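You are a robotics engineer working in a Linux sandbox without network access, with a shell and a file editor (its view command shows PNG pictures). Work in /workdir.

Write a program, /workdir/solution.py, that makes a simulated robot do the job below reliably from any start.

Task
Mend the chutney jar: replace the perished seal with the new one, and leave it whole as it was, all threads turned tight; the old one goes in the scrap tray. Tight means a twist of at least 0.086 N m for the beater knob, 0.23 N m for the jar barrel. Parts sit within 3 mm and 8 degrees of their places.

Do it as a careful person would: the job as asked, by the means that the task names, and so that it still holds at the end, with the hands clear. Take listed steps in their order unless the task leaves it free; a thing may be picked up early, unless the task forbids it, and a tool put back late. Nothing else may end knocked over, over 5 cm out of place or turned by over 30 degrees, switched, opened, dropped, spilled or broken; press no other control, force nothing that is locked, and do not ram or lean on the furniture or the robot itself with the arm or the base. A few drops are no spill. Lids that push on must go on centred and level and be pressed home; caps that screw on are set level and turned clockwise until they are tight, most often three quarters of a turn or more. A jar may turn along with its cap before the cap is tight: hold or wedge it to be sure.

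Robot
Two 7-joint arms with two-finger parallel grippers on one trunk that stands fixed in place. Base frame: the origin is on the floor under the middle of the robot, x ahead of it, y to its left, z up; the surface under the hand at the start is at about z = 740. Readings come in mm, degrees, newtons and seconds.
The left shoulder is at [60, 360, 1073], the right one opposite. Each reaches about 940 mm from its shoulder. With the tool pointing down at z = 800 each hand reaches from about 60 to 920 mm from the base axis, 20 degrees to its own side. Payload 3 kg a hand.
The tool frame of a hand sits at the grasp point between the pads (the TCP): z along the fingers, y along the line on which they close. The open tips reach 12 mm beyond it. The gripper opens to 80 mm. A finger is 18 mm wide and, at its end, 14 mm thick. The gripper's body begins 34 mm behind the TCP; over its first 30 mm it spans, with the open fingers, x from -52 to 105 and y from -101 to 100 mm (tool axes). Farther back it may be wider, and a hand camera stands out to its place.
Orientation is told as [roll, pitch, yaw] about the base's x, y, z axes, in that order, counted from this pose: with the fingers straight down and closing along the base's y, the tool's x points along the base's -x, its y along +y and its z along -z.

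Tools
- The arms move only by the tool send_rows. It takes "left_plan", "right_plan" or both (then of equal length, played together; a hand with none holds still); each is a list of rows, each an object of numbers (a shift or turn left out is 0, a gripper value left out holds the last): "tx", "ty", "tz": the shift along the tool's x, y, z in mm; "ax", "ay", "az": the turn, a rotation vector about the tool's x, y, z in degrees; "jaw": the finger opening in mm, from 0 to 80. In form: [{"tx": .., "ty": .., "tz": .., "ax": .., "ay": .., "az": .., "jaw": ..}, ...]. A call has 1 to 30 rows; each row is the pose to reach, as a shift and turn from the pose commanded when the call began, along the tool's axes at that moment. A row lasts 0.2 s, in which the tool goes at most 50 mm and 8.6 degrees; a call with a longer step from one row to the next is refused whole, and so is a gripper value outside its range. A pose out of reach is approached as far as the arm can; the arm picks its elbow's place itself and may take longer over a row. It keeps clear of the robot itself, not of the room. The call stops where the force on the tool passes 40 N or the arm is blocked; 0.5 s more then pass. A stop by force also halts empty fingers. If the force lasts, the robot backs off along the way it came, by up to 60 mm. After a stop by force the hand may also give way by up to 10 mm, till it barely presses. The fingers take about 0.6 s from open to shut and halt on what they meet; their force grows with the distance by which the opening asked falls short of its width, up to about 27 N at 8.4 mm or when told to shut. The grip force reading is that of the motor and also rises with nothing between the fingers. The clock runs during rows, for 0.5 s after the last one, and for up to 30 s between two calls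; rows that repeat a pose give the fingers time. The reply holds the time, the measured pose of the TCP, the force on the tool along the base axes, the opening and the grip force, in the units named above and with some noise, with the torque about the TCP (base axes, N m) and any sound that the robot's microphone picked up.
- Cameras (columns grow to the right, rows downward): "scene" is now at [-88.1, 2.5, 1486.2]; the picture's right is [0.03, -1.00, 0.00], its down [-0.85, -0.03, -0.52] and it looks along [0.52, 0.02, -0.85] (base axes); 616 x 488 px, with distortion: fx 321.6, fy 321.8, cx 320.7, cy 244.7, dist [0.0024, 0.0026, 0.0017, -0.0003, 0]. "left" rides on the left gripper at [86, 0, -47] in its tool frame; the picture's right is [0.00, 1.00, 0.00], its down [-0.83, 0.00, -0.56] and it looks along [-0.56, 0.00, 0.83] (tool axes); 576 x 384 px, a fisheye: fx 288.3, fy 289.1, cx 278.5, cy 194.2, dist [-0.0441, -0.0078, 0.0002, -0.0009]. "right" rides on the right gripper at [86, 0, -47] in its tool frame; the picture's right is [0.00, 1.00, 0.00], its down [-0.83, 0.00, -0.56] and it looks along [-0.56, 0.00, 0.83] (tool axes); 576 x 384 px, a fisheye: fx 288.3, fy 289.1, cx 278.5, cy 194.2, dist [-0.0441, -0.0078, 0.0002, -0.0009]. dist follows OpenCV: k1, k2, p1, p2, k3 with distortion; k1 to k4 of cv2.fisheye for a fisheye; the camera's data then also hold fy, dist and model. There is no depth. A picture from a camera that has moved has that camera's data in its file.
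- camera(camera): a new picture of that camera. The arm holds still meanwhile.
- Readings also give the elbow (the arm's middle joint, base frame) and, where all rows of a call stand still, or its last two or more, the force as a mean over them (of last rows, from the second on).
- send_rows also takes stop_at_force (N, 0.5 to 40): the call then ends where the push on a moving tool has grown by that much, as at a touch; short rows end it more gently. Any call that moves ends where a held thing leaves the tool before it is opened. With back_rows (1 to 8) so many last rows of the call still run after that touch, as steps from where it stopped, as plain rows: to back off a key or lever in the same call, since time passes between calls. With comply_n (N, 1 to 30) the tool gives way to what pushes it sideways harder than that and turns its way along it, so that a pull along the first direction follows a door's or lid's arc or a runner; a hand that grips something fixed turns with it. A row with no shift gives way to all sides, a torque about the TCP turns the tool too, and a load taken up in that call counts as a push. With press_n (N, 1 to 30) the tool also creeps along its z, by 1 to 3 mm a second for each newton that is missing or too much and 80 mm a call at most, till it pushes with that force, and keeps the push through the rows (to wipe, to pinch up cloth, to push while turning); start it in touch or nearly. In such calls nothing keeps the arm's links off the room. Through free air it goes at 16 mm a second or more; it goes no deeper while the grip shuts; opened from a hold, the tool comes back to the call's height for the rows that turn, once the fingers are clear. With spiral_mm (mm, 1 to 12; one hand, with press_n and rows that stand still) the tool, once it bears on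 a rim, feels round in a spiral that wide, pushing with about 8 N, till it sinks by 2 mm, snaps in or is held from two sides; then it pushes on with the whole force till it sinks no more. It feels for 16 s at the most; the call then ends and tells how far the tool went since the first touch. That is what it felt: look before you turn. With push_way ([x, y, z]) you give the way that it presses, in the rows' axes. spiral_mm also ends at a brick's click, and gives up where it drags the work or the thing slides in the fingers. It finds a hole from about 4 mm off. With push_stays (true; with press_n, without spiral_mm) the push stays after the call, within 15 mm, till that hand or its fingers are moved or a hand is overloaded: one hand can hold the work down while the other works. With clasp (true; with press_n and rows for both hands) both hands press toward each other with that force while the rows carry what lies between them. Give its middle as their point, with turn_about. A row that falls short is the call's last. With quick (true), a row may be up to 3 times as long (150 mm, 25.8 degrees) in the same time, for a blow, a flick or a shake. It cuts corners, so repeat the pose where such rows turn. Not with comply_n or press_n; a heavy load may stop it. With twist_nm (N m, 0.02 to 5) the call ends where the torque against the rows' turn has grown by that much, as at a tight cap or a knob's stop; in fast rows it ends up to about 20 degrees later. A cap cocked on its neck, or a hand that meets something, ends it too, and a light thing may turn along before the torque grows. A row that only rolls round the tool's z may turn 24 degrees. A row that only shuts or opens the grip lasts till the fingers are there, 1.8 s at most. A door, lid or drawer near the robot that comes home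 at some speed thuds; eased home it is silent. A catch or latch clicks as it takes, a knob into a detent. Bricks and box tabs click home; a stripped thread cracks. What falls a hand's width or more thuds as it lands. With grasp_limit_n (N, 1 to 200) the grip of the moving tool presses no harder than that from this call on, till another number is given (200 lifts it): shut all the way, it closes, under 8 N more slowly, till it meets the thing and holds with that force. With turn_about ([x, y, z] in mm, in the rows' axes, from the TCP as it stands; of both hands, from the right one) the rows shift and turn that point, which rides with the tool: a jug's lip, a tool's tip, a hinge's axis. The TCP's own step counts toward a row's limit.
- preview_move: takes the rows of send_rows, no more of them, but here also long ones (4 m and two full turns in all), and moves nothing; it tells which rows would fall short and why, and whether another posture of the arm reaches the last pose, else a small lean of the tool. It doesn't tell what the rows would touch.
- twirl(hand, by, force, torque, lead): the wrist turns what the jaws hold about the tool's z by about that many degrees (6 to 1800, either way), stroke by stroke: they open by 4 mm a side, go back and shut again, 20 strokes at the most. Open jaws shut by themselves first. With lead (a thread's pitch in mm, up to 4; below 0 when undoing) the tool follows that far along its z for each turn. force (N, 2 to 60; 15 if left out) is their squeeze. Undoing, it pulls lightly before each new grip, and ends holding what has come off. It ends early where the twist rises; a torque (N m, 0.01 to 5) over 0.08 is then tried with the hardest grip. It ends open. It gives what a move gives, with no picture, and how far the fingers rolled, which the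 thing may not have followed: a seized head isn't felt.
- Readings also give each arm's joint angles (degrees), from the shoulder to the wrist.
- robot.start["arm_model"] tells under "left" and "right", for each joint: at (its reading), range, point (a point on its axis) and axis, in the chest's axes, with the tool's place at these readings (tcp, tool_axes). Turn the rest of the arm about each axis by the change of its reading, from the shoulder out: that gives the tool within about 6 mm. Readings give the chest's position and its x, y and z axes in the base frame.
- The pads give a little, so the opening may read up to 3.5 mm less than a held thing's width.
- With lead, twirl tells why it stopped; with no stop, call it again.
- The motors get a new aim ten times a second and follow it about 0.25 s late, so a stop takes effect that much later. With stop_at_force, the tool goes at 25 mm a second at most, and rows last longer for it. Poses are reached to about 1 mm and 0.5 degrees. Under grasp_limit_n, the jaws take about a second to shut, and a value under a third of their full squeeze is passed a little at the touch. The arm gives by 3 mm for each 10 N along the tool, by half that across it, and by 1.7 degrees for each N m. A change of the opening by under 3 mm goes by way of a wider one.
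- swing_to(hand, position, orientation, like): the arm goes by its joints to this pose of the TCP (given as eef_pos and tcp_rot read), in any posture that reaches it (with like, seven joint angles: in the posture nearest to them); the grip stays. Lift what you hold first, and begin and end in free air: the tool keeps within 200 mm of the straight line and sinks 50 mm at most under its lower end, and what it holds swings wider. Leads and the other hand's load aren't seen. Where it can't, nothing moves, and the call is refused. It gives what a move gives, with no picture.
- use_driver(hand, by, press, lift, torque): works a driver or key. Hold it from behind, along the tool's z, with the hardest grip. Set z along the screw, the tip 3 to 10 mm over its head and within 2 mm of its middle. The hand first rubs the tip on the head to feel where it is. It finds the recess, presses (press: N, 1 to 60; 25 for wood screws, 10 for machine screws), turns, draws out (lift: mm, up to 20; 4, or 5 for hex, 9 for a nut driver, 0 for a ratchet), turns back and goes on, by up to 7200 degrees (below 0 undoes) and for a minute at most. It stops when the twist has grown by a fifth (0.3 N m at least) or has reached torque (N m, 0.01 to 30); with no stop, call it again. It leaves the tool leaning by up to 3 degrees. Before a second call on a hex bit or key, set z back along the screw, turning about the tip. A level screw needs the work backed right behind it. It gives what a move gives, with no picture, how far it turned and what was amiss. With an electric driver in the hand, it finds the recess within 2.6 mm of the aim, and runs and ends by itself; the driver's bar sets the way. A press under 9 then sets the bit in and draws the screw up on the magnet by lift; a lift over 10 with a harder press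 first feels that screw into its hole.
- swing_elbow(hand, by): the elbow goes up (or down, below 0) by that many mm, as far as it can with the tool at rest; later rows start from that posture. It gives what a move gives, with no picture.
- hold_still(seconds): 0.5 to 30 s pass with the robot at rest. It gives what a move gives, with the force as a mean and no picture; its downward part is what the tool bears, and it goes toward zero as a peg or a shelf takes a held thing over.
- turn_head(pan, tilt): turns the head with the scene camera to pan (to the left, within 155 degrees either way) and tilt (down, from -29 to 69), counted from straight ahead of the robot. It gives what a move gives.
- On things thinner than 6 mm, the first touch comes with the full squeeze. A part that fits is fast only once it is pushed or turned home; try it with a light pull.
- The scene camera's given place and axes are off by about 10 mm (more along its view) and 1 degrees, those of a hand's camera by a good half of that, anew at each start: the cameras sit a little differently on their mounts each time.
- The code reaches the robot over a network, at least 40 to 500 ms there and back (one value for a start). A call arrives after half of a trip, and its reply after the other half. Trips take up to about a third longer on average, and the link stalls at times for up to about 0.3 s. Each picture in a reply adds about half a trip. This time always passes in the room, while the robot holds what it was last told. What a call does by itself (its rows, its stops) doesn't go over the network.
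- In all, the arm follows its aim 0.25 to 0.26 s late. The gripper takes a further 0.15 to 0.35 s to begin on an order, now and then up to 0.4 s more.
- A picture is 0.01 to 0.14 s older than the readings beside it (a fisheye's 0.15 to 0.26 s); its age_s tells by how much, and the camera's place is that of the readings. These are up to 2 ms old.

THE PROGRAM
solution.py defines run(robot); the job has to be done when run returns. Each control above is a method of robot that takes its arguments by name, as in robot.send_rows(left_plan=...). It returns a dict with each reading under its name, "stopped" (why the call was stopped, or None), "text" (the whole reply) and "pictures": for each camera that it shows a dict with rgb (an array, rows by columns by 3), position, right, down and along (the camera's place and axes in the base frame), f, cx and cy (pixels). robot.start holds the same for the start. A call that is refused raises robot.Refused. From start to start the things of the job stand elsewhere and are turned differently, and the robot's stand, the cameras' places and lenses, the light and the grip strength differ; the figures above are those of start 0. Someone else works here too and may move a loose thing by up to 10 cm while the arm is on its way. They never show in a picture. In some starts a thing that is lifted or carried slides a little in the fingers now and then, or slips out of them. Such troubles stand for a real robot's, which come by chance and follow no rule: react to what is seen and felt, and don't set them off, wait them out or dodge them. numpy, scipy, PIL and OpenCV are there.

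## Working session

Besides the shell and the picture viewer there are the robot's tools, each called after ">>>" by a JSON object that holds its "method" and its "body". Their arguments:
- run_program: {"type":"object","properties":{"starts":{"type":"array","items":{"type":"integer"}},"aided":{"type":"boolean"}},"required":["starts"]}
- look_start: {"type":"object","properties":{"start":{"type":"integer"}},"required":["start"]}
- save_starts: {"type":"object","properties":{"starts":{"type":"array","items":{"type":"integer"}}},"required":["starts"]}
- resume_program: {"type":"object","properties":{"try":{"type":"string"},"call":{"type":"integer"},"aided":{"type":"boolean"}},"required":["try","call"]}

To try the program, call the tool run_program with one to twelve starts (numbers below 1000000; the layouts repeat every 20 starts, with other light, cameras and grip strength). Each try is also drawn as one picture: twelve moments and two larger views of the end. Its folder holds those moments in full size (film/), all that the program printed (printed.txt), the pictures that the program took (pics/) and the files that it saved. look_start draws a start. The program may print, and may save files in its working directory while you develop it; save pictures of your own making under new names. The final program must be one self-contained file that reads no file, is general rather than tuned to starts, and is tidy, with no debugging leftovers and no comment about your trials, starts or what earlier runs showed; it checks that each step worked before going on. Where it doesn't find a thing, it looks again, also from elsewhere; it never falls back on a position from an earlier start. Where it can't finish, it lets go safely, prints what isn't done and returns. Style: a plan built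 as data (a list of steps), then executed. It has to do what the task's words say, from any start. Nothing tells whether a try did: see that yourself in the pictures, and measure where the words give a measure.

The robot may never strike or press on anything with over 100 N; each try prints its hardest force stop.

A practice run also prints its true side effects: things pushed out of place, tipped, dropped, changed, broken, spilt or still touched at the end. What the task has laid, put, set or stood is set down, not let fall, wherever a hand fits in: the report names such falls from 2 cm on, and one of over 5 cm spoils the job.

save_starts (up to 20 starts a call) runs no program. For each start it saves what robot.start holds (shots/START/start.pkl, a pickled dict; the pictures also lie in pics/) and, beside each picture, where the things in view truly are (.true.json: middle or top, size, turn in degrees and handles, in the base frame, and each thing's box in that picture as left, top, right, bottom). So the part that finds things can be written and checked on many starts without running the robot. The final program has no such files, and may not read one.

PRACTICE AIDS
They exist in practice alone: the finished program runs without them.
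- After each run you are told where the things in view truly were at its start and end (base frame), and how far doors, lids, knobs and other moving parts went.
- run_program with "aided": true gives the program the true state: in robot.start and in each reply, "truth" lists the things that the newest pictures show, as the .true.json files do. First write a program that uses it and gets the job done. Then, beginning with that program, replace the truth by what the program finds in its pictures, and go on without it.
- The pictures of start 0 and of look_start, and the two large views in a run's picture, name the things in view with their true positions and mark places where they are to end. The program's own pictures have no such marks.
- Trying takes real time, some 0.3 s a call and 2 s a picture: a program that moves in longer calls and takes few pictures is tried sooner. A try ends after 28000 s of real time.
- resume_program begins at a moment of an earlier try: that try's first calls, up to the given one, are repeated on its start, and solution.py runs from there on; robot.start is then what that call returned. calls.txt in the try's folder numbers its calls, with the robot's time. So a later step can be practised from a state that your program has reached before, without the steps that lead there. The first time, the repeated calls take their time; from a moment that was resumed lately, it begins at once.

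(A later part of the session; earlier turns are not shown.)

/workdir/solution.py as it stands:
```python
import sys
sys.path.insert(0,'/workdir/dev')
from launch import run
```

```bash
cd /workdir && sed -n 528,790p runs/017_start5/log.txt | grep -v TRUTH | cut -c1-150 | awk 'NR<50 || NR>100' | sed 's/ r \[[-0-9.]*,[-0-9.]*,/ y[/'
```

```text
>>> screw on the knob
452  r  t 751.1 p [485.0,3.6,858.9] y[-0.3] F [0.2,0.0,-0.6] Tz 0.04 w 54.5 0.1
453  r  t 753.1 p [484.5,4.4,812.5] y[0.1] F [0.3,0.1,-0.9] Tz 0.02 w 54.5 0.1
454 camera right knob
   search 8 [483.76   4.28 740.  ] 0.77
   FOUND knob [483.76   4.28 740.  ]
455  r  t 756.2 p [484.6,4.5,839.5] y[-156.2] F [-0.2,0.8,0.4] Tz -0.02 w 54.5 0.1
456  r  t 757.8 p [483.4,4.4,813.1] y[-156.6] F [-0.3,0.3,0.4] Tz 0.0 w 54.5 0.0
457 camera right opp_knob4
458  r  t 760.6 p [484.9,4.7,839.8] y[22.9] F [0.1,-0.1,-0.3] Tz 0.02 w 54.5 0.1
459  r  t 762.2 p [484.3,3.9,812.6] y[23.5] F [0.5,0.1,-0.1] Tz -0.01 w 54.5 0.0
460 camera right opp_knob4
461  r  t 764.0 p [484.8,4.9,839.8] y[0.1] F [-0.4,-0.1,0.2] Tz -0.01 w 54.5 0.1
462  r  t 765.0 p [484.2,5.3,812.9] y[0.3] F [0.1,-0.7,0.1] Tz 0.0 w 54.5 0.0
463  r  t 766.4 p [484.3,5.1,812.8] y[-0.2] F [-0.7,-0.2,0.3] Tz -0.01 w 36.3 0.1
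464  r  t 767.5 p [484.3,4.0,812.9] y[-0.2] F [0.3,1.3,-0.8] Tz -0.01 w 36.3 0.2
465  r {stop_: 5} t 771.1 p [484.1,3.9,758.3] y[-0.2] F [0.2,-0.4,0.3] Tz 0.0 w 36.3 0.1
466  r  t 772.3 p [484.0,4.4,758.8] y[0.1] F [0.4,-0.4,0.5] Tz 0.01 w 36.3 0.0
467  r  t 773.7 p [483.8,4.5,758.7] y[0.1] F [0.6,0.1,0.1] Tz -0.01 w 22.1 26.9
468  r {stop_: 8} t 775.0 p [484.0,4.6,771.3] y[0.1] F [0.1,-0.8,-0.4] Tz 0.01 w 22.1 27.2
469  r  t 776.7 p [483.1,4.7,865.9] y[0.1] F [-0.1,0.4,0.1] Tz -0.02 w 22.1 27.5
470  r  t 778.9 p [642.9,-42.6,865.5] y[0.1] F [0.6,0.1,0.5] Tz -0.02 w 22.1 26.3
471  r  t 781.6 p [643.4,-43.6,871.0] y[-140.2] F [0.4,-0.2,-0.6] Tz 0.01 w 22.1 27.2
472  r  t 783.1 p [643.2,-43.5,870.8] y[-139.7] F [-0.3,-0.5,0.2] Tz 0.0 w 22.1 27.4
473 camera right jar_held
   search 8 [642.83 -43.03 778.  ] 0.63
   FOUND jar [642.83 -43.03 778.  ]
474  r  t 784.7 p [642.8,-42.5,871.1] y[-128.3] F [1.2,-0.3,1.0] Tz -0.01 w 22.1 27.0
475  r {stop_: 4} t 786.1 p [642.9,-42.0,860.3] y[-128.0] F [0.5,0.0,-0.6] Tz 0.0 w 22.1 26.8
476  r {stop_: 3} t 787.5 p [643.2,-42.5,848.4] y[-127.9] F [0.1,0.1,0.8] Tz 0.04 w 22.1 27.2
477  r  t 788.7 p [643.2,-42.7,848.4] y[-128.3] F [-0.3,0.0,-0.4] Tz -0.01 w 22.1 27.1
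478  r {stop_: 2.5} t 791.3 p [643.0,-42.5,843.9] y[-128.3] F [-0.4,-0.7,1.6] Tz -0.01 w 22.1 26.4
479  r  t 792.7 p [642.9,-42.7,848.5] y[-128.3] F [0.2,0.8,-0.3] Tz 0.01 w 22.1 27.2
480  r {stop_: 3} t 793.8 p [643.8,-42.7,848.3] y[-128.3] F [-0.3,-0.2,0.3] Tz -0.02 w 22.1 27.4
481  r {stop_: 2.5} t 796.3 p [643.8,-42.8,844.6] y[-128.3] F [-0.3,-0.6,0.4] Tz 0.01 w 22.1 27.1 STOP row 9 
482  r  t 797.5 p [644.1,-42.8,848.8] y[-128.3] F [-0.8,0.3,-1.1] Tz 0.02 w 22.1 27.0
483  r {stop_: 3} t 798.5 p [642.2,-42.7,848.7] y[-128.3] F [0.4,-0.1,0.0] Tz 0.03 w 22.1 27.0
484  r {stop_: 2.5} t 801.1 p [642.2,-42.8,843.4] y[-128.3] F [0.3,-0.2,0.5] Tz -0.02 w 22.1 26.8
   OFFERED knob [-0.9  0. ]
485  r {stop_: 2.5} t 802.9 p [642.3,-42.7,841.1] y[-128.3] F [0.9,0.1,0.7] Tz -0.01 w 22.1 27.0 STOP row 5 
486  r {twist: 0.09} t 806.1 p [641.9,-43.3,840.5] y[-16.2] F [0.3,1.0,-1.1] Tz -0.01 w 22.1 27.0
487  r  t 807.3 p [642.0,-42.3,840.7] y[-17.1] F [0.5,-0.1,0.1] Tz 0.01 w 36.4 0.0
488  r  t 810.3 p [643.2,-43.2,840.8] y[-126.6] F [-0.3,0.1,-0.4] Tz 0.01 w 36.4 0.0
489  r  t 811.3 p [643.1,-43.1,840.7] y[-127.0] F [-0.2,-0.2,0.2] Tz -0.01 w 36.4 0.1
490  r  t 812.7 p [643.0,-43.0,840.7] y[-127.0] F [0.2,0.7,0.9] Tz 0.02 w 22.3 27.2
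491  r {twist: 0.09} t 815.7 p [642.7,-42.7,839.7] y[-17.3] F [-1.2,0.6,-0.4] Tz 0.02 w 22.3 27.4
492  r  t 817.1 p [643.9,-42.6,839.8] y[-17.1] F [-0.3,-0.3,-0.7] Tz 0.01 w 36.4 0.0
493  r  t 820.1 p [643.2,-42.6,839.9] y[-126.8] F [0.0,0.1,0.0] Tz -0.01 w 36.4 0.0
494  r  t 821.1 p [643.3,-42.6,840.0] y[-127.2] F [0.7,-0.5,0.6] Tz 0.0 w 36.4 0.0
546  r  t 913.8 p [641.8,-42.3,835.3] y[32.3] F [-1.0,1.5,-0.7] Tz 0.2 w 21.8 27.2
547  r  t 914.8 p [641.9,-42.5,835.3] y[32.1] F [-0.8,2.4,-0.3] Tz 0.11 w 21.8 27.2
548  r  t 915.7 p [641.9,-42.6,835.3] y[32.1] F [-1.1,1.7,0.2] Tz 0.09 w 21.8 27.0
549  r  t 916.8 p [641.9,-42.7,835.3] y[32.1] F [-0.9,2.0,-0.1] Tz 0.06 w 21.8 26.8
550  r  t 918.0 p [642.3,-42.5,835.4] y[28.3] F [-1.6,0.9,0.1] Tz 0.17 w 22.0 27.1
551  r  t 919.0 p [642.3,-42.4,835.4] y[28.1] F [-0.7,0.8,0.3] Tz 0.14 w 22.0 27.6
552  r  t 920.0 p [642.2,-42.4,835.3] y[28.1] F [-0.8,1.1,-0.1] Tz 0.06 w 22.0 27.5
553  r  t 921.1 p [642.2,-42.4,835.3] y[28.1] F [-0.9,0.0,0.3] Tz 0.06 w 22.0 26.8
554  r  t 922.3 p [642.2,-42.4,835.3] y[24.5] F [-0.1,0.8,-0.5] Tz 0.16 w 21.9 26.4
555  r  t 923.3 p [642.1,-42.4,835.2] y[24.2] F [-0.2,1.2,-0.5] Tz 0.09 w 21.9 26.9
556  r  t 924.3 p [642.1,-42.3,835.2] y[24.2] F [-0.8,0.0,-0.5] Tz 0.11 w 21.9 26.4
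557  r  t 925.3 p [642.1,-42.3,835.2] y[24.2] F [-0.1,0.1,-0.1] Tz 0.08 w 21.9 27.0
558  r  t 926.5 p [642.1,-42.2,835.2] y[20.4] F [1.2,0.3,0.0] Tz 0.16 w 22.0 27.1
559  r  t 927.5 p [642.1,-42.2,835.2] y[20.2] F [-0.4,0.5,-0.5] Tz 0.1 w 22.0 27.5
560  r  t 928.5 p [642.1,-42.2,835.2] y[20.2] F [-0.1,-0.3,0.3] Tz 0.07 w 22.0 26.5
561  r  t 929.5 p [642.1,-42.2,835.2] y[20.2] F [0.2,1.5,0.5] Tz 0.07 w 22.0 27.0
562  r  t 930.8 p [642.0,-42.2,835.1] y[16.3] F [0.4,-0.5,0.3] Tz 0.1 w 22.1 27.2
563  r  t 932.0 p [641.8,-42.4,835.1] y[12.3] F [-0.5,1.7,-0.5] Tz 0.14 w 22.1 26.8
564  r  t 933.0 p [641.9,-42.6,835.2] y[12.2] F [-1.4,1.7,0.6] Tz 0.12 w 22.1 27.3
565  r  t 934.0 p [641.9,-42.7,835.2] y[12.2] F [-1.2,2.9,-0.1] Tz 0.1 w 22.1 26.9
566  r  t 935.1 p [641.9,-42.7,835.2] y[12.2] F [-0.6,1.4,-0.2] Tz 0.13 w 22.1 27.7
567  r  t 936.4 p [642.2,-42.4,835.1] y[7.9] F [-0.5,0.1,0.4] Tz 0.09 w 22.0 26.9
568  r  t 937.5 p [642.2,-42.3,835.0] y[4.0] F [-1.2,1.2,0.1] Tz 0.12 w 21.9 27.1
   TWIST 0.125
569  r  t 938.9 p [642.2,-42.2,835.0] y[3.9] F [0.5,-0.3,0.2] Tz -0.02 w 35.8 0.0
570  r  t 940.1 p [641.9,-42.9,859.0] y[4.0] F [-0.5,-0.9,-0.1] Tz -0.01 w 35.8 0.1
571  r  t 941.5 p [642.8,-43.0,857.8] y[4.0] F [0.4,0.3,0.2] Tz 0.02 w 0.0 21.2
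572  r {stop_: 2.5} t 944.9 p [643.3,-43.1,847.1] y[4.0] F [-0.8,-0.4,1.4] Tz 0.02 w 0.0 21.8 STOP row 12 
573  r  t 945.9 p [642.1,-43.5,858.0] y[4.0] F [0.2,0.2,0.1] Tz -0.01 w 0.0 21.2
>>> screw on the barrel
574  r  t 948.4 p [482.3,-274.2,882.7] y[0.0] F [-0.1,-0.7,0.3] Tz 0.0 w 0.0 21.1
575  r  t 949.8 p [482.6,-274.0,882.9] y[0.0] F [0.0,-0.3,0.4] Tz -0.01 w 0.0 21.2
576 camera right barrel
   search 8 [ 482.3  -275.39  740.  ] 0.75
   FOUND barrel [ 482.3  -275.39  740.  ]
577  r  t 952.5 p [482.8,-274.7,883.5] y[158.1] F [-0.1,1.1,0.9] Tz -0.04 w 0.0 20.7
578  r  t 954.2 p [483.2,-274.9,883.1] y[157.5] F [0.2,0.0,-0.1] Tz 0.0 w 0.0 21.0
579 camera right opp_barrel5
580  r  t 957.2 p [482.9,-274.5,882.7] y[-22.6] F [-0.4,-0.4,1.3] Tz 0.03 w 0.0 20.8
581  r  t 958.8 p [482.8,-274.6,882.5] y[-22.3] F [-1.0,-0.3,-0.5] Tz -0.01 w 0.0 21.4
582 camera right opp_barrel5
583  r  t 960.7 p [482.9,-274.8,882.5] y[0.3] F [-0.1,0.4,0.7] Tz -0.01 w 0.0 20.5
584  r  t 961.7 p [482.9,-275.0,882.4] y[0.1] F [0.6,-0.6,0.1] Tz 0.03 w 0.0 20.9
585  r  t 963.5 p [482.9,-275.0,882.4] y[0.1] F [-0.8,0.2,0.2] Tz -0.01 w 79.9 0.1
586  r  t 964.5 p [482.0,-275.5,882.3] y[0.1] F [-0.2,0.8,0.6] Tz 0.0 w 79.9 0.1
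587  r {stop_: 5} t 969.0 p [482.2,-275.6,812.3] y[0.1] F [0.1,-0.2,-0.3] Tz -0.02 w 79.9 0.1
588  r  t 970.9 p [482.1,-275.7,812.1] y[0.1] F [0.2,0.5,0.1] Tz 0.02 w 67.7 26.5
589  r {stop_: 8} t 972.3 p [482.1,-276.0,823.6] y[0.1] F [0.0,0.0,-0.6] Tz 0.03 w 67.7 27.2
590  r  t 974.0 p [481.7,-275.7,919.5] y[0.0] F [0.1,-0.2,-1.1] Tz -0.03 w 67.7 27.4
591  r  t 977.4 p [643.3,-43.2,917.9] y[0.1] F [0.0,0.7,-1.6] Tz -0.05 w 67.7 27.0
592  r  t 980.0 p [642.6,-42.8,923.5] y[177.1] F [-0.2,1.0,-1.7] Tz 0.04 w 67.7 27.1
593  r  t 981.5 p [642.8,-43.2,923.9] y[177.1] F [0.9,-0.1,-1.5] Tz 0.02 w 67.7 27.4
594 camera right jar_held
   search 8 [642.42 -41.94 778.  ] 0.46
   FOUND jar [642.42 -41.94 778.  ]
595  r  t 983.1 p [643.0,-43.2,923.8] y[-172.9] F [0.1,0.1,-1.7] Tz 0.05 w 67.7 27.2
596  r {stop_: 4} t 985.9 p [642.1,-42.0,873.6] y[-173.0] F [-0.6,-0.3,-1.3] Tz 0.03 w 67.7 27.3
597  r {stop_: 3} t 987.4 p [642.3,-42.2,862.0] y[-172.9] F [0.4,-0.2,-0.6] Tz 0.02 w 67.7 26.9
598  r  t 988.6 p [642.3,-42.2,862.1] y[-172.9] F [-0.3,0.7,-1.6] Tz -0.04 w 67.7 26.6
599  r {stop_: 2.5} t 991.2 p [642.4,-41.6,856.3] y[-172.9] F [-0.2,-0.3,-2.5] Tz -0.01 w 67.7 26.8
   OFFERED barrel [0. 0.]
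600  r {stop_: 2.5} t 992.7 p [642.6,-41.5,856.2] y[-172.9] F [-0.1,0.3,-0.4] Tz 0.0 w 67.7 26.9 STOP row 3 
601  r {twist: 0.17} t 995.7 p [642.6,-40.9,853.4] y[-69.4] F [-2.7,0.5,-1.4] Tz 0.04 w 67.7 26.5
602  r  t 996.9 p [642.3,-41.4,853.5] y[-69.3] F [0.0,-0.5,0.1] Tz 0.0 w 79.8 0.1
603  r  t 999.9 p [642.2,-41.1,853.3] y[-178.8] F [0.0,0.8,0.0] Tz 0.0 w 79.8 0.2
604  r  t 1000.9 p [642.3,-41.4,853.2] y[-179.4] F [-0.3,-0.2,0.5] Tz -0.01 w 79.8 0.1
605  r  t 1002.1 p [642.1,-42.4,853.1] y[-179.4] F [0.6,0.6,0.5] Tz 0.04 w 79.8 0.0
606  r  t 1003.4 p [642.3,-41.3,853.3] y[-179.4] F [-0.4,-0.7,1.1] Tz -0.02 w 79.8 0.0
607  r  t 1004.6 p [642.2,-41.3,853.3] y[-179.4] F [-0.3,-0.5,-0.4] Tz 0.0 w 79.8 0.1
608  r  t 1006.3 p [643.0,-41.6,853.1] y[-179.8] F [0.1,-0.4,0.7] Tz 0.03 w 66.9 26.9
609  r {twist: 0.17} t 1011.3 p [642.4,-41.7,850.6] y[-69.8] F [-0.5,0.1,0.3] Tz -0.01 w 66.9 26.6
610  r  t 1012.8 p [642.4,-41.8,850.7] y[-69.7] F [-0.3,-0.2,-0.5] Tz 0.01 w 80.1 0.1
611  r  t 1015.8 p [642.9,-42.1,850.6] y[-179.3] F [0.5,0.1,-0.1] Tz -0.01 w 80.1 0.1
612  r  t 1016.8 p [643.0,-42.4,850.0] y[-179.8] F [-0.2,-0.4,-0.2] Tz 0.0 w 80.1 0.1
613  r  t 1018.0 p [643.0,-42.4,850.1] y[-179.8] F [0.2,0.0,0.4] Tz -0.01 w 80.1 0.1
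614  r  t 1019.2 p [641.8,-42.3,851.2] y[-179.4] F [0.0,-0.6,0.2] Tz 0.02 w 80.1 0.0
615  r  t 1020.4 p [642.2,-41.5,850.3] y[-179.4] F [-0.3,-1.1,-0.5] Tz 0.03 w 80.1 0.1
616  r  t 1021.8 p [642.3,-41.9,850.3] y[-179.4] F [0.6,-1.0,-0.1] Tz 0.0 w 67.7 27.6
617  r {twist: 0.17} t 1023.2 p [641.7,-41.6,850.2] y[158.1] F [-1.2,-1.4,-0.9] Tz -0.06 w 67.7 27.3 STOP row 4 the torque grew by the amoun
618  r  t 1024.4 p [642.2,-41.5,850.0] y[156.6] F [0.6,0.7,0.8] Tz 0.01 w 67.7 27.0
619  r  t 1025.6 p [641.9,-41.6,850.0] y[154.6] F [-0.1,-0.3,0.5] Tz 0.13 w 67.7 27.2
620  r  t 1026.8 p [641.4,-41.8,849.8] y[153.0] F [-0.9,-1.8,0.1] Tz 0.31 w 67.7 27.0
621  r  t 1028.0 p [641.3,-41.8,849.7] y[151.0] F [-1.3,-0.5,-0.9] Tz 0.36 w 67.7 26.9
622  r  t 1029.1 p [641.3,-41.9,849.7] y[151.0] F [-1.2,-0.4,0.0] Tz 0.35 w 67.7 26.7
623  r  t 1030.1 p [641.3,-41.9,849.7] y[151.0] F [-0.7,-0.4,-1.1] Tz 0.36 w 67.7 27.3
624  r  t 1031.1 p [641.3,-41.9,849.7] y[151.0] F [-1.9,0.7,0.2] Tz 0.36 w 67.7 26.8
625  r  t 1032.3 p [641.6,-41.8,849.8] y[149.0] F [-1.2,-0.7,-0.2] Tz 0.45 w 67.7 27.0
626  r  t 1033.3 p [641.6,-41.8,849.8] y[149.0] F [-0.5,-1.2,-0.3] Tz 0.38 w 67.7 26.9
627  r  t 1034.3 p [641.6,-41.8,849.8] y[149.0] F [-1.3,0.2,-1.0] Tz 0.38 w 67.7 26.9
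628  r  t 1035.3 p [641.6,-41.8,849.7] y[149.0] F [-1.3,0.2,-0.8] Tz 0.33 w 67.7 26.8
629  r  t 1036.6 p [641.9,-41.7,849.8] y[147.1] F [-3.1,-2.5,1.2] Tz 0.35 w 67.7 26.9
630  r  t 1037.5 p [641.9,-41.5,850.0] y[147.1] F [-3.6,-2.6,0.6] Tz 0.37 w 67.7 26.9
631  r  t 1038.6 p [641.9,-41.5,850.0] y[147.1] F [-3.1,-2.4,0.8] Tz 0.4 w 67.7 26.5
632  r  t 1039.6 p [641.9,-41.5,850.0] y[147.1] F [-2.7,-2.7,0.9] Tz 0.37 w 67.7 27.0
633  r  t 1040.8 p [641.9,-41.5,850.0] y[145.0] F [-1.2,-1.0,0.0] Tz 0.4 w 67.7 27.8
634  r  t 1041.9 p [641.9,-41.5,849.9] y[145.0] F [-1.5,-0.8,-0.3] Tz 0.41 w 67.7 26.7
635  r  t 1042.9 p [641.9,-41.5,849.9] y[145.0] F [-0.3,-0.8,0.3] Tz 0.37 w 67.7 26.8
636  r  t 1043.9 p [641.8,-41.5,849.9] y[145.0] F [-0.2,-1.0,-0.5] Tz 0.36 w 67.7 26.7
637  r  t 1045.1 p [641.8,-41.5,849.9] y[143.1] F [-0.4,-0.6,0.2] Tz 0.38 w 67.7 27.5
638  r  t 1046.1 p [641.8,-41.6,849.9] y[143.1] F [-0.4,-0.3,-0.1] Tz 0.39 w 67.7 27.1
639  r  t 1047.1 p [641.7,-41.6,849.9] y[143.1] F [-0.3,0.1,-0.1] Tz 0.36 w 67.7 27.0
640  r  t 1048.1 p [641.7,-41.6,849.9] y[143.1] F [-0.4,-0.5,0.2] Tz 0.38 w 67.7 27.1
641  r  t 1049.4 p [641.7,-41.5,849.8] y[141.2] F [0.6,0.5,-0.3] Tz 0.46 w 67.7 26.8
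642  r  t 1050.4 p [641.7,-41.6,849.8] y[141.2] F [-1.0,-0.2,0.0] Tz 0.46 w 67.7 27.1
643  r  t 1051.3 p [641.6,-41.6,849.8] y[141.2] F [-1.4,0.2,0.2] Tz 0.47 w 67.7 27.1
644  r  t 1052.4 p [641.6,-41.6,849.8] y[141.2] F [-0.4,-0.1,1.0] Tz 0.44 w 67.7 27.2
   TWIST 0.4575
645  r  t 1054.0 p [641.6,-41.5,849.8] y[140.4] F [-0.1,0.3,-0.4] Tz 0.0 w 79.7 0.1
646  r  t 1055.6 p [641.7,-41.2,895.3] y[140.4] F [-0.5,0.3,0.6] Tz 0.01 w 79.7 0.0
647  r  t 1057.8 p [621.4,-67.1,888.1] y[140.4] F [-0.2,0.4,-0.1] Tz -0.01 w 0.0 19.4
648  r {stop_: 2.5} t 1061.0 p [621.9,-66.9,878.5] y[140.4] F [-0.7,0.4,0.6] Tz -0.05 w 0.0 19.6 STOP row 12 
649  r  t 1062.2 p [621.7,-67.1,895.8] y[140.4] F [0.6,0.9,0.3] Tz -0.02 w 0.0 19.5
>>> press on the lid
650  r  t 1064.3 p [523.4,96.6,896.2] y[-0.4] F [0.5,-0.3,0.1] Tz 0.01 w 0.0 19.0
651  r  t 1066.5 p [522.9,94.7,834.3] y[0.2] F [-0.7,0.4,-0.5] Tz -0.01 w 0.0 19.4
652 camera right lid
   search 8 [524.27  95.3  740.  ] 0.77
   FOUND lid [524.27  95.3  740.  ]
653  r  t 1069.2 p [522.4,95.3,839.9] y[146.3] F [0.0,-0.3,-0.7] Tz 0.03 w 0.0 19.4
654  r  t 1070.8 p [523.2,95.8,834.7] y[145.8] F [0.6,0.4,-0.1] Tz 0.0 w 0.0 19.2
655 camera right opp_lid6
656  r  t 1073.6 p [523.1,95.7,840.1] y[-34.5] F [0.2,0.7,-0.1] Tz -0.03 w 0.0 19.2
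657  r  t 1075.2 p [523.2,95.2,834.0] y[-34.1] F [-0.4,-0.3,0.9] Tz 0.0 w 0.0 19.7
658 camera right opp_lid6
659  r  t 1076.9 p [523.5,94.7,840.6] y[0.6] F [0.2,-1.0,0.4] Tz 0.0 w 0.0 19.3
660  r  t 1077.9 p [523.5,96.1,834.2] y[0.2] F [-0.5,-0.3,1.0] Tz 0.02 w 0.0 19.5
661  r  t 1079.5 p [523.3,95.7,834.3] y[0.2] F [-1.1,0.0,-0.7] Tz 0.01 w 43.8 0.2
662  r  t 1080.5 p [524.3,94.5,834.3] y[0.2] F [-0.4,0.3,0.4] Tz 0.03 w 43.8 0.0
663  r {stop_: 5} t 1084.7 p [524.4,95.0,773.0] y[0.2] F [-1.1,0.2,0.2] Tz 0.0 w 43.8 0.0
664  r  t 1086.6 p [524.2,95.2,773.1] y[0.2] F [0.5,-0.4,-0.7] Tz 0.01 w 20.6 26.8
665  r {stop_: 8} t 1088.0 p [523.8,95.1,785.1] y[0.2] F [-0.3,-0.4,-0.4] Tz -0.02 w 20.6 26.8
666  r  t 1090.0 p [524.4,94.1,917.4] y[0.2] F [1.5,0.4,0.2] Tz -0.02 w 20.6 27.3
667  r  t 1092.4 p [642.8,-41.3,916.4] y[0.3] F [-0.4,-0.2,-0.6] Tz 0.01 w 20.6 27.2
668  r  t 1093.8 p [642.7,-41.9,924.1] y[0.2] F [0.2,0.2,-0.4] Tz -0.02 w 20.6 26.5
669 camera right jar_held
   search 8 [640.98 -42.34 778.  ] 0.68
   FOUND jar [640.98 -42.34 778.  ]
670  r  t 1095.3 p [642.8,-42.0,924.0] y[0.2] F [0.2,0.4,-0.8] Tz 0.0 w 20.6 26.5
671  r {stop_: 4} t 1096.6 p [641.4,-41.9,913.2] y[0.2] F [0.3,0.1,-0.8] Tz 0.0 w 20.6 26.9
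672  r {stop_: 3} t 1098.0 p [641.1,-41.8,901.1] y[0.2] F [-0.7,0.3,-1.1] Tz 0.0 w 20.6 26.5
673  r  t 1099.2 p [641.1,-41.7,900.9] y[0.2] F [0.3,-0.2,-1.0] Tz 0.03 w 20.6 27.0
674  r  t 1100.4 p [641.1,-42.9,902.0] y[0.2] F [0.7,-0.4,-0.7] Tz 0.01 w 20.6 26.9
675  r  t 1101.6 p [641.0,-42.7,902.0] y[-0.3] F [0.3,1.3,0.2] Tz 0.02 w 20.6 26.4
676  r {stop_: 2.5} t 1104.3 p [641.2,-42.6,895.7] y[-0.3] F [0.9,-0.8,-0.6] Tz 0.02 w 20.6 26.9
   OFFERED lid [0. 0.]
677  r {stop_: 2.5} t 1106.0 p [641.5,-42.4,893.7] y[-0.3] F [-0.5,0.1,1.3] Tz 0.0 w 20.6 26.9 STOP row 5 
678  r {stop_: 18} t 1109.3 p [641.6,-42.1,892.4] y[-0.3] F [0.1,0.6,1.1] Tz 0.05 w 20.6 27.2 heard=snap STOP row 11 
679  r  t 1110.5 p [641.6,-42.1,892.4] y[-0.3] F [0.2,0.1,-0.2] Tz 0.02 w 44.4 0.1
680  r  t 1111.9 p [641.3,-42.1,923.4] y[-0.3] F [-0.2,0.2,2.0] Tz 0.01 w 44.4 0.0
681  r  t 1113.5 p [641.8,-42.5,934.7] y[-0.2] F [1.1,0.1,-0.5] Tz -0.02 w 44.4 0.0
682 camera right jar_held
>>> clear off
683  r  t 1115.2 p [641.4,-42.4,980.1] y[-0.2] F [0.3,0.1,-1.3] Tz -0.02 w 44.4 0.2
684  r  t 1118.2 p [429.9,-378.5,1078.7] y[-0.1] F [-0.2,-0.5,-0.2] Tz 0.01 w 80.1 0.2
>>> The jar is mended.
```

```bash
cd /workdir && f(){ sed -n $2p runs/017_start$1/log.txt | grep -v TRUTH | cut -c1-150 | sed 's/ r \[[-0-9.]*,[-0-9.]*,/ y[/; s/ t [0-9.]* p \[[-0-9.]*,[-0-9.]*,/ z[/; s/ w .*STOP/ STOP/; s/ w [0-9. ]*$//'; }; f 5 605,632; echo; f 9 660,728; echo; f 2 700,728; for s in 5 9 2; do grep TRUTH runs/017_start$s/log.txt | sed 's/.*\(jar foot[^ ]*\).*\(beater knob[^ ]*\).*/\1 \2/' | grep '^jar' | sed -n '1,2p;11,13p'; done
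```

```text
522  r  z[837.4] y[-126.9] F [-1.4,0.1,-0.2] Tz 0.0
523  r {twist: 0.09} z[836.6] y[-17.4] F [-0.8,-1.6,3.7] Tz 0.0
524  r  z[835.5] y[-16.9] F [-0.8,-0.4,0.0] Tz -0.02
525  r  z[836.2] y[-126.7] F [0.4,0.3,-0.7] Tz -0.01
526  r  z[836.5] y[-127.0] F [-0.4,-0.7,0.9] Tz 0.02
527  r  z[836.6] y[-127.0] F [-1.3,-0.1,0.1] Tz -0.02
528  r {twist: 0.09} z[835.8] y[-16.9] F [-0.4,-0.5,0.9] Tz 0.04
529  r  z[835.7] y[-17.0] F [-0.3,0.1,-0.4] Tz -0.04
530  r  z[835.5] y[-126.8] F [0.2,0.0,-0.6] Tz -0.03
531  r  z[835.6] y[-127.3] F [-0.3,-0.1,-0.4] Tz -0.01
532  r  z[835.6] y[-126.8] F [0.0,1.1,0.6] Tz 0.01
533  r {twist: 0.09} z[835.1] y[59.9] F [-0.4,-0.2,0.2] Tz -0.01 STOP row 16 the torque grew by the amount 
534  r  z[835.1] y[55.9] F [-1.6,1.2,-0.4] Tz 0.06
535  r  z[835.2] y[52.0] F [-0.1,0.9,0.7] Tz 0.11
536  r  z[835.2] y[48.1] F [-0.5,-0.2,-0.2] Tz 0.05
537  r  z[835.2] y[44.1] F [-0.9,0.0,0.7] Tz 0.07
538  r  z[835.2] y[40.1] F [-0.8,0.2,0.1] Tz 0.16
539  r  z[835.3] y[40.0] F [-2.0,0.0,0.5] Tz 0.05
540  r  z[835.4] y[40.0] F [-1.8,0.7,1.1] Tz 0.08
541  r  z[835.4] y[40.0] F [-1.0,-0.4,-0.1] Tz 0.07
542  r  z[835.4] y[36.3] F [0.1,0.4,0.3] Tz 0.24
543  r  z[835.3] y[36.1] F [-0.7,-0.4,-0.4] Tz 0.1
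544  r  z[835.3] y[36.0] F [-0.7,0.5,0.0] Tz 0.08
545  r  z[835.3] y[36.0] F [-0.5,0.0,-0.4] Tz 0.08
546  r  z[835.3] y[32.3] F [-1.0,1.5,-0.7] Tz 0.2
547  r  z[835.3] y[32.1] F [-0.8,2.4,-0.3] Tz 0.11
548  r  z[835.3] y[32.1] F [-1.1,1.7,0.2] Tz 0.09
549  r  z[835.3] y[32.1] F [-0.9,2.0,-0.1] Tz 0.06

581  r  z[836.7] y[-121.4] F [-0.2,-0.3,0.0] Tz -0.03
582  r {twist: 0.09} z[835.7] y[-11.8] F [0.5,-1.4,1.8] Tz 0.04
583  r  z[834.7] y[-11.8] F [-0.4,-0.1,0.3] Tz 0.01
584  r  z[835.4] y[-121.5] F [0.0,-0.3,0.4] Tz 0.0
585  r  z[835.5] y[-121.7] F [1.2,-0.2,-0.9] Tz 0.05
586  r  z[835.5] y[-121.7] F [-0.2,-0.9,0.1] Tz 0.0
587  r  z[835.7] y[-121.2] F [-0.1,0.0,0.6] Tz -0.05
588  r  z[835.6] y[-121.2] F [0.0,0.2,0.4] Tz -0.03
589  r {twist: 0.09} z[835.2] y[71.0] F [-0.2,-0.4,-0.5] Tz 0.01 STOP row 16 the torque grew by the amount a
590  r  z[835.3] y[67.0] F [1.5,0.5,0.4] Tz 0.04
591  r  z[835.2] y[63.0] F [1.0,-0.5,2.9] Tz 0.04
592  r  z[835.0] y[58.9] F [0.4,-0.4,0.5] Tz 0.11
593  r  z[835.1] y[54.8] F [-0.6,-1.3,1.6] Tz 0.09
594  r  z[835.2] y[50.9] F [2.6,-2.2,0.1] Tz 0.1
595  r  z[835.2] y[47.1] F [0.9,-1.1,-0.4] Tz 0.15
596  r  z[835.1] y[47.0] F [0.5,-0.8,0.2] Tz 0.05
597  r  z[835.1] y[46.9] F [0.0,-1.6,-0.1] Tz 0.04
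598  r  z[835.1] y[46.9] F [0.0,-0.6,0.1] Tz 0.04
599  r  z[835.1] y[43.3] F [-0.2,-0.8,0.3] Tz 0.14
600  r  z[835.1] y[43.1] F [0.2,-0.3,-0.3] Tz 0.09
601  r  z[835.1] y[43.1] F [-0.6,-0.8,0.3] Tz 0.06
602  r  z[835.1] y[43.1] F [0.0,-1.3,-1.0] Tz 0.09
603  r  z[835.2] y[39.0] F [2.2,-1.9,1.7] Tz 0.16
604  r  z[835.2] y[38.9] F [2.0,-1.5,3.2] Tz 0.09
605  r  z[835.2] y[38.8] F [2.3,-2.1,1.2] Tz 0.07
606  r  z[835.2] y[38.8] F [1.1,-2.2,2.2] Tz 0.11
607  r  z[835.0] y[35.1] F [0.2,-1.2,0.2] Tz 0.14
608  r  z[835.0] y[35.0] F [0.7,-0.3,0.6] Tz 0.08
609  r  z[835.0] y[35.0] F [0.1,-1.7,0.4] Tz 0.08
610  r  z[835.0] y[35.0] F [-0.4,-1.1,-0.4] Tz 0.07
611  r  z[835.0] y[31.1] F [0.1,0.2,-0.5] Tz 0.15
612  r  z[835.0] y[31.1] F [0.5,0.9,0.3] Tz 0.09
613  r  z[835.0] y[31.1] F [0.3,-0.5,0.0] Tz 0.04
614  r  z[835.0] y[31.0] F [0.5,-0.5,0.2] Tz 0.09
615  r  z[835.0] y[27.0] F [0.8,-0.4,0.5] Tz 0.11
616  r  z[835.0] y[23.1] F [2.2,-0.7,0.2] Tz 0.05
617  r  z[834.9] y[19.1] F [-0.7,-0.6,0.5] Tz 0.16
618  r  z[834.9] y[19.0] F [0.3,-1.3,0.2] Tz 0.06
619  r  z[834.9] y[18.9] F [-0.7,-0.3,-0.5] Tz 0.07
620  r  z[834.9] y[18.9] F [-0.1,-0.2,-0.5] Tz 0.07
621  r  z[834.9] y[15.1] F [0.1,-2.2,-0.4] Tz 0.19
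622  r  z[834.9] y[15.0] F [-0.4,-2.4,0.4] Tz 0.09
623  r  z[834.9] y[14.9] F [0.5,-2.7,0.4] Tz 0.1
624  r  z[834.9] y[14.9] F [1.3,-3.1,-0.6] Tz 0.06
   TWIST 0.11
625  r  z[835.2] y[14.9] F [-0.6,0.8,-0.4] Tz -0.06
626  r  z[836.2] y[-121.3] F [0.3,0.2,-0.4] Tz -0.01
627  r  z[836.6] y[-121.9] F [0.0,0.3,-0.3] Tz -0.04
628  r  z[835.6] y[-121.4] F [-0.8,0.8,0.2] Tz 0.0
629  r  z[835.7] y[-121.4] F [-0.5,0.7,-0.5] Tz 0.03
630  r  z[835.8] y[-121.4] F [0.0,-0.9,0.0] Tz 0.01
631  r  z[835.6] y[-121.4] F [1.7,-0.5,0.8] Tz -0.02
632  r {twist: 0.09} z[835.8] y[-123.2] F [0.3,-0.4,-0.2] Tz -0.01 STOP row 2 the torque grew by the amount a
633  r  z[835.9] y[-127.2] F [0.5,-0.1,-0.5] Tz 0.03
634  r  z[836.4] y[-130.9] F [0.9,0.0,0.6] Tz 0.19
635  r  z[836.4] y[-131.0] F [1.3,-0.5,-0.3] Tz 0.15
636  r  z[836.5] y[-131.1] F [0.5,0.5,-0.8] Tz 0.08
637  r  z[836.5] y[-131.1] F [1.9,-0.6,0.4] Tz 0.06
638  r  z[835.9] y[-135.0] F [0.9,-0.4,1.6] Tz 0.14
639  r  z[835.9] y[-135.1] F [0.3,0.8,1.2] Tz 0.08
640  r  z[835.9] y[-135.1] F [1.4,0.3,2.2] Tz 0.11
641  r  z[835.9] y[-135.1] F [0.5,0.1,1.9] Tz 0.09
642  r  z[835.8] y[-138.7] F [0.7,0.6,2.9] Tz 0.28
643  r  z[835.7] y[-139.0] F [0.6,0.1,2.8] Tz 0.18
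644  r  z[835.7] y[-139.1] F [1.4,0.1,3.1] Tz 0.1
645  r  z[835.7] y[-139.1] F [2.4,1.1,2.2] Tz 0.09
   TWIST 0.1625
646  r  z[835.1] y[-139.1] F [-0.5,-0.4,-0.2] Tz -0.03
647  r  z[858.9] y[-139.1] F [0.0,0.1,-0.2] Tz -0.02

618  r  z[836.3] y[17.8] F [-2.2,1.1,0.7] Tz 0.08
619  r  z[836.3] y[17.8] F [-1.7,1.4,0.3] Tz 0.11
620  r  z[836.3] y[17.8] F [-2.5,1.3,0.5] Tz 0.05
621  r  z[836.4] y[13.9] F [-2.0,1.9,0.1] Tz 0.15
622  r  z[836.4] y[13.8] F [-2.5,2.4,0.4] Tz 0.13
623  r  z[836.4] y[13.8] F [-1.3,1.1,1.7] Tz 0.08
624  r  z[836.4] y[13.8] F [-2.2,1.1,0.3] Tz 0.09
625  r  z[836.4] y[10.1] F [-2.8,1.0,1.0] Tz 0.17
626  r  z[836.5] y[10.0] F [-2.2,0.8,-0.1] Tz 0.12
627  r  z[836.5] y[10.0] F [-2.6,2.0,1.3] Tz 0.09
628  r  z[836.5] y[9.9] F [-2.6,1.5,1.7] Tz 0.08
629  r  z[836.4] y[6.2] F [-1.5,0.3,0.4] Tz 0.19
630  r  z[836.4] y[6.1] F [-0.6,0.3,-0.8] Tz 0.1
631  r  z[836.4] y[6.0] F [-0.9,0.6,-0.1] Tz 0.12
632  r  z[836.4] y[6.0] F [-0.7,1.1,-0.5] Tz 0.11
633  r  z[836.4] y[2.4] F [0.6,0.2,0.5] Tz 0.27
634  r  z[836.3] y[2.2] F [0.1,-0.3,0.3] Tz 0.16
635  r  z[836.3] y[2.1] F [-0.9,0.3,-0.5] Tz 0.1
636  r  z[836.3] y[2.1] F [0.2,0.3,1.0] Tz 0.1
637  r  z[836.4] y[-1.6] F [-2.7,1.6,0.3] Tz 0.22
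638  r  z[836.5] y[-1.8] F [-2.0,0.9,0.4] Tz 0.16
639  r  z[836.5] y[-1.8] F [-1.5,-0.7,-0.5] Tz 0.12
640  r  z[836.5] y[-1.9] F [-0.8,0.4,1.0] Tz 0.12
641  r  z[836.4] y[-5.8] F [0.0,0.0,0.3] Tz 0.27
642  r  z[836.4] y[-6.0] F [0.3,-1.0,-0.1] Tz 0.12
643  r  z[836.4] y[-6.1] F [-0.3,0.3,-0.3] Tz 0.16
644  r  z[836.4] y[-6.1] F [-1.0,0.2,0.1] Tz 0.11
   TWIST 0.165
645  r  z[836.9] y[-6.1] F [0.4,0.3,1.1] Tz -0.03
jar foot[637,-43,790]y-87t0 beater knob[642,-42,826]y-87t0
jar foot[637,-43,790]y-89t0 beater knob[484,5,749]y39t0
jar foot[637,-43,790]y-89t0 beater knob[484,5,749]y39t0
jar foot[637,-42,790]y-91t0 beater knob[641,-42,826]y-131t0
jar foot[637,-42,790]y-91t0 beater knob[641,-42,826]y-131t0
jar foot[603,33,790]y-135t0 beater knob[606,30,826]y-135t0
jar foot[604,34,790]y-134t0 beater knob[664,-89,749]y71t0
jar foot[604,33,790]y-137t0 beater knob[607,30,826]y172t0
jar foot[604,34,790]y-137t0 beater knob[607,30,826]y172t0
jar foot[604,34,790]y-137t0 beater knob[607,30,826]y172t0
jar foot[759,-75,790]y-33t0 beater knob[761,-71,826]y-33t0
jar foot[759,-75,790]y-33t0 beater knob[616,-267,749]y108t0
jar foot[759,-74,790]y-37t0 beater knob[762,-70,826]y-93t0
jar foot[759,-74,790]y-38t0 beater knob[762,-70,826]y-93t0
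jar foot[759,-74,790]y-38t0 beater knob[762,-71,826]y-95t0
```

```bash
cd /workdir && for s in 9 10; do echo == $s; grep -n -i 'knob' runs/016_start$s/log.txt | sed 's/.*\(jar foot[^ ]*\).*\(beater knob[^ ]*\).*/\1 \2/' | cut -c1-120 | tr '\n' ';' | cut -c1-1800; echo; done; wc -l runs/016_start9/log.txt; cat runs/016_start9/solution.py | head -60
```

```text
== 9
59:   ## undo 2.0 Tz -0.14 F [ 2.4 -0.8  0.5] {'holder': (-135.0, 754.0), 'foot': (-133.0, 791.0), 'barrel': (-133.0, 82;61:   ## undo 4.0 Tz -0.38 F [-0.5 -1.   0.7] {'holder': (-135.0, 754.0), 'foot': (-133.0, 791.0), 'barrel': (-131.0, 82;63:   ## undo 6.0 Tz -0.39 F [ 3.1 -0.2  0.1] {'holder': (-135.0, 754.0), 'foot': (-133.0, 791.0), 'barrel': (-129.0, 82;65:   ## undo 8.0 Tz -0.39 F [ 3.1 -1.7  0. ] {'holder': (-135.0, 754.0), 'foot': (-133.0, 791.0), 'barrel': (-127.0, 82;67:   ## undo 10.0 Tz -0.35 F [ 1.2 -2.5 -0.1] {'holder': (-135.0, 754.0), 'foot': (-133.0, 791.0), 'barrel': (-125.0, 8;69:   ## undo 12.0 Tz -0.32 F [1.5 0.2 1. ] {'holder': (-135.0, 754.0), 'foot': (-133.0, 791.0), 'barrel': (-123.0, 822.;71:   ## undo 14.0 Tz -0.33 F [ 2.6 -0.7 -0.4] {'holder': (-135.0, 754.0), 'foot': (-133.0, 791.0), 'barrel': (-121.0, 8;73:   ## undo 16.0 Tz -0.17 F [2.2 0.  2.1] {'holder': (-135.0, 754.0), 'foot': (-133.0, 791.0), 'barrel': (-119.0, 822.;75:   ## undo 18.0 Tz -0.29 F [1.  0.  2.1] {'holder': (-135.0, 754.0), 'foot': (-133.0, 791.0), 'barrel': (-117.0, 822.;77:   ## undo 20.0 Tz -0.2 F [1.7 0.9 2. ] {'holder': (-135.0, 754.0), 'foot': (-133.0, 791.0), 'barrel': (-115.0, 822.0;79:   ## undo 22.0 Tz -0.17 F [2.8 0.  1.7] {'holder': (-135.0, 754.0), 'foot': (-133.0, 791.0), 'barrel': (-113.0, 823.;81:   ## undo 24.0 Tz -0.14 F [1.8 0.1 1.2] {'holder': (-135.0, 754.0), 'foot': (-133.0, 791.0), 'barrel':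 (-111.0, 822.;83:   ## undo 26.0 Tz -0.13 F [4.  2.2 2.3] {'holder': (-135.0, 754.0), 'foot': (-133.0, 791.0), 'barrel': (-109.0, 823.;85:   ## undo 28.0 Tz -0.07 F [1.  1.1 2.4] {'holder': (-135.0, 754.0), 'foot': (-133.0, 791.0), 'barrel': (-107.0, 823.;87:   ## undo 30.0 Tz -0.05 F [2.3 1.4 1.4] {'holder': (-135.0, 754.0), 'foot': (-133.0, 791.0), 'barrel':

== 10
59:   ## undo 2.0 Tz -0.25 F [-1.   0.3  1.2] {'holder': (-116.0, 754.0), 'foot': (-114.0, 790.0), 'barrel': (-114.0, 82;61:   ## undo 4.0 Tz -0.37 F [ 0.1 -0.2 -1.1] {'holder': (-116.0, 754.0), 'foot': (-114.0, 790.0), 'barrel': (-112.0, 82;63:   ## undo 6.0 Tz -0.37 F [-1.1 -1.   0.8] {'holder': (-116.0, 754.0), 'foot': (-114.0, 790.0), 'barrel': (-110.0, 82;65:   ## undo 8.0 Tz -0.44 F [-2.7 -1.5  0.3] {'holder': (-116.0, 754.0), 'foot': (-114.0, 791.0), 'barrel': (-108.0, 82;67:   ## undo 10.0 Tz -0.39 F [-0.3 -1.  -0.3] {'holder': (-116.0, 754.0), 'foot': (-114.0, 791.0), 'barrel': (-106.0, 8;69:   ## undo 12.0 Tz -0.32 F [ 0.4  0.  -1.7] {'holder': (-116.0, 754.0), 'foot': (-114.0, 791.0), 'barrel': (-104.0, 8;71:   ## undo 14.0 Tz -0.31 F [-0.3  0.  -0.8] {'holder': (-116.0, 754.0), 'foot': (-114.0, 791.0), 'barrel': (-102.0, 8;73:   ## undo 16.0 Tz -0.27 F [-0.5  0.6  0. ] {'holder': (-116.0, 754.0), 'foot': (-114.0, 791.0), 'barrel': (-100.0, 8;75:   ## undo 18.0 Tz -0.23 F [ 0.9 -2.6 -1.4] {'holder': (-116.0, 754.0), 'foot': (-114.0, 791.0), 'barrel': (-98.0, 82;77:   ## undo 20.0 Tz -0.19 F [ 0.2 -0.8  0.5] {'holder': (-116.0, 754.0), 'foot': (-114.0, 791.0), 'barrel': (-96.0, 82;79:   ## undo 22.0 Tz -0.18 F [-0.4  0.2 -0.6] {'holder': (-116.0, 754.0), 'foot': (-114.0, 791.0), 'barrel': (-94.0, 82;81:   ## undo 24.0 Tz -0.16 F [ 0.3  0.2 -0.7] {'holder': (-116.0, 754.0), 'foot': (-113.0, 791.0),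 'barrel': (-92.0, 82;83:   ## undo 26.0 Tz -0.08 F [-0.7  0.2  0.7] {'holder': (-116.0, 754.0), 'foot': (-113.0, 791.0), 'barrel': (-90.0, 82;85:   ## undo 28.0 Tz -0.05 F [ 0.5 -0.5  0. ] {'holder': (-116.0, 754.0), 'foot': (-114.0, 791.0), 'barrel': (-88.0, 82;87:   ## undo 30.0 Tz -0.04 F [-0.2  0.4  0.6] {'holder': (-116.0, 754.0), 'foot': (-114.0, 791.0), 'barre

390 runs/016_start9/log.txt
import sys,time,traceback
sys.path.insert(0,'/workdir/dev')
import numpy as np
from arm import *
from log import Log
np.set_printoptions(precision=2,suppress=True)
def main(robot):
    print=robot.say
    L,R=Arm(robot,'left'),Arm(robot,'right')
    T=lambda k:[t for n,t in robot.truth.items() if k in n][0]
    for a in (L,R): a.go(z=1080); a.go([430,380*a.side],1080,0)
    robot.tag='scene'; robot.camera(camera='scene')
    J=np.array(T('holder')['centre'][:2],float)
    A,H=R,L
    def pic(a,t): robot.tag=t; robot.camera(camera=a.hand)
    def yaws(): return {k:(T(k)['yaw'],T(k)['centre'][2]) for k in ('holder','foot','barrel','wire','knob') if any(k in n for n in robot.truth)}
    to=J-H.shoulder; head=-H.side*min(abs(np.degrees(np.arctan2(to[1],to[0])))+32,70)
    P=np.r_[J,811,0,82,head+180]; z=axes_of(P)[:,2]; P[:3]-=10*z
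    A.go(J,940,head-180*np.sign(head),jaw=44,hold=1); pic(A,'lid')
    H.swing(P+np.r_[-90*z+[0,0,70],0,0,0],[-15,55,42,110,105,45,10]); print('swing err',H.pose-H.aim)
    q=P[:3]-70*z; H.go(q,q[2]); print('err',H.pose-H.aim); H.go(P,P[2],step=5); print('err',H.pose-H.aim,H.pose-P); H.jaw(0)
    A.go(z=915); A.go(J,892,step=5); A.jaw(0); A.go(z=904,step=2); A.go(z=925,step=10,hold=2)
    H.jaw(80); H.go(q,q[2],step=20); H.go(P[:3]-90*z,P[2]+80); H.swing([430,380*H.side,1080,0,0,0],[0,0,0,120,0,60,0]); print('swing err',H.pose-H.aim)
    S=np.array([J[0]+120,J[1]-100]); A.go(S,yaw=0); A.go(z=780); A.go(z=770,step=1,stop_at_force=2); A.jaw(44); A.go(z=920); A.go(J,jaw=80,hold=1); pic(A,'see barrel')
    def creep(n,d,tag):
        for i in range(n):
            A.go(yaw=A.aim[5]+d,hold=4); print('   ##',tag,round(A.aim[5],1),'Tz',A.read('wrist_torque')[2],'F',A.read('ft_force'),yaws(),A.reply.get('heard'))
            if A.reply.get('heard') and 'crack' in A.reply['heard']: return
    A.go(z=875); A.go(J,850,step=5); A.jaw(0); print(A.reply['text'][:900])
    creep(25,2,'undo')
    A.go(yaw=A.aim[5]-200,turn=8,twist_nm=0.1); print('   ##',A.reply['stopped'],A.pose,A.aim,yaws())
    creep(12,-2,'tight')
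    A.go(z=A.aim[2]-3,hold=3); creep(12,-2,'tight pressed'); A.go(z=A.aim[2]+3,hold=3)
    def strokes(n,d,lead,w,**k):
        for i in range(n):
            A.jaw(w); A.go(yaw=110*-np.sign(d)+20); A.jaw(0,**k)
            A.go(z=A.aim[2]+lead*d/360,yaw=A.aim[5]+d); f=A.still(); print('   ##stroke',i,A.pose-A.aim,f,yaws())
    strokes(3,240,3,80)
    A.go(z=A.aim[2]+4,step=2); print('   ##lift',A.still(),yaws()); A.go(z=925,step=10)
    S=np.array([J[0]-60,J[1]-190]); A.go(S,yaw=0); A.go(z=820); A.go(z=808,step=1,stop_at_force=2); A.jaw(80); A.go(z=920); A.go(J,jaw=36); A.go(z=890,hold=1); pic(A,'see knob')
    K=np.array(T('knob')['centre'][:2],float)
    A.go(K,855,step=10); A.go(K,835,step=5); A.jaw(0)
    creep(25,2,'undo')
    A.go(yaw=A.aim[5]+100)
    A.go(yaw=A.aim[5]-240,turn=8,twist_nm=0.04); print('   ##',A.reply['stopped'],A.pose,A.aim,yaws())
    creep(3,0.01,'stay')
    A.jaw(36); A.go(yaw=100); A.jaw(0,grasp_limit_n=6)
    A.go(yaw=A.aim[5]+60); creep(3,0.01,'undone with 6');  A.go(yaw=A.aim[5]-60); creep(10,-6,'tight 6')
    A.jaw(36); A.go(yaw=100); A.jaw(0,grasp_limit_n=12); creep(10,-6,'tight 12')
    A.jaw(36); A.go(yaw=100); A.jaw(0,grasp_limit_n=200); creep(40,-4,'tight full')
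    A.jaw(36); A.go(z=920)
def run(robot):
    print(time.ctime())
    try: main(Log(robot))
    except Exception: print(traceback.format_exc())
    print(time.ctime())
```

```bash
cd /workdir && cat dev/run_mech.py | head -80; grep -n 'def ' dev/mech.py
```

```text
import sys,time,traceback
sys.path.insert(0,'/workdir/dev')
from mech import *
def run(robot):
    print(time.ctime())
    try: Job(Log(robot)).run()
    except Exception: print(traceback.format_exc())
    print(time.ctime())
7:def axes_of(rpy): return Rotation.from_euler('xyz',rpy,degrees=True).as_matrix()@FLIP
8:def angles_of(axes): return Rotation.from_matrix(axes@FLIP).as_euler('xyz',degrees=True)
9:def sideways(heading,dip):
13:    def __init__(s,robot):
15:    def note(s,rep):
18:    def __getattr__(s,name):
19:        def call(**k):
31:    def tr(s,*names): print('      TRUTH',[(n,t['centre'],t['yaw'],t['tilt']) for n,t in s.truth.items() if 'centre' in t and (not names or any(x in n for x in names))])
33:    def __init__(s,robot,hand):
35:    def read(s,k): return np.array(s.reply[f'{s.hand}_{k}'],float)
37:    def place(s): return s.read('eef_pos')
39:    def width(s): return float(s.read('gripper_width'))
41:    def yaw(s):
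44:    def rebase(s): s.aim,s.axes=s.place,axes_of(s.read('tcp_rot'))
45:    def play(s,poses,jaw=None,**opt):
58:    def go(s,xy=None,z=None,yaw=None,jaw=None,step=40,hold=0,exact=False,**opt):
66:    def jaw(s,w,**opt): s.play([(s.aim,s.axes)],w,**opt); return s.width
67:    def swing(s,p,R,like):
69:    def twirl(s,**k):
71:    def pic(s,tag):
73:    def span(s,xy): return np.linalg.norm(np.asarray(xy)[...,:2]-s.shoulder,axis=-1)
79:def table_mask(v):
91:    def __init__(s,robot):
93:    def T(s,key):
96:    def xy(s,key): return np.array(s.T(key)['centre'][:2],float)
97:    def rest(s,a):
99:    def survey(s):
107:        def choose(name,m,cost): 
114:    def calib(s,a):
120:    def lid_off(s):
130:    def put(s,a,part,xy,floor,travel=None,yaw=0):
135:    def over(s,a,part,xy,floor,yaw=0,travel=860):
139:    def grip(s,a,part,xy,floor,yaw=None):
141:    def unscrew(s,part,by,lead,force,clear):
148:    def lift_off(s,part):
154:    def relay(s,a,b,part):
159:    def pick(s,a,part,xy,floor,yaw=0,travel=860):
163:    def scrap(s):
168:    def insert(s,a,part,yaw=0):
180:    def axis(s): return s.J
181:    def screw(s,part,lead,torque,force):
188:    def run(s):
```

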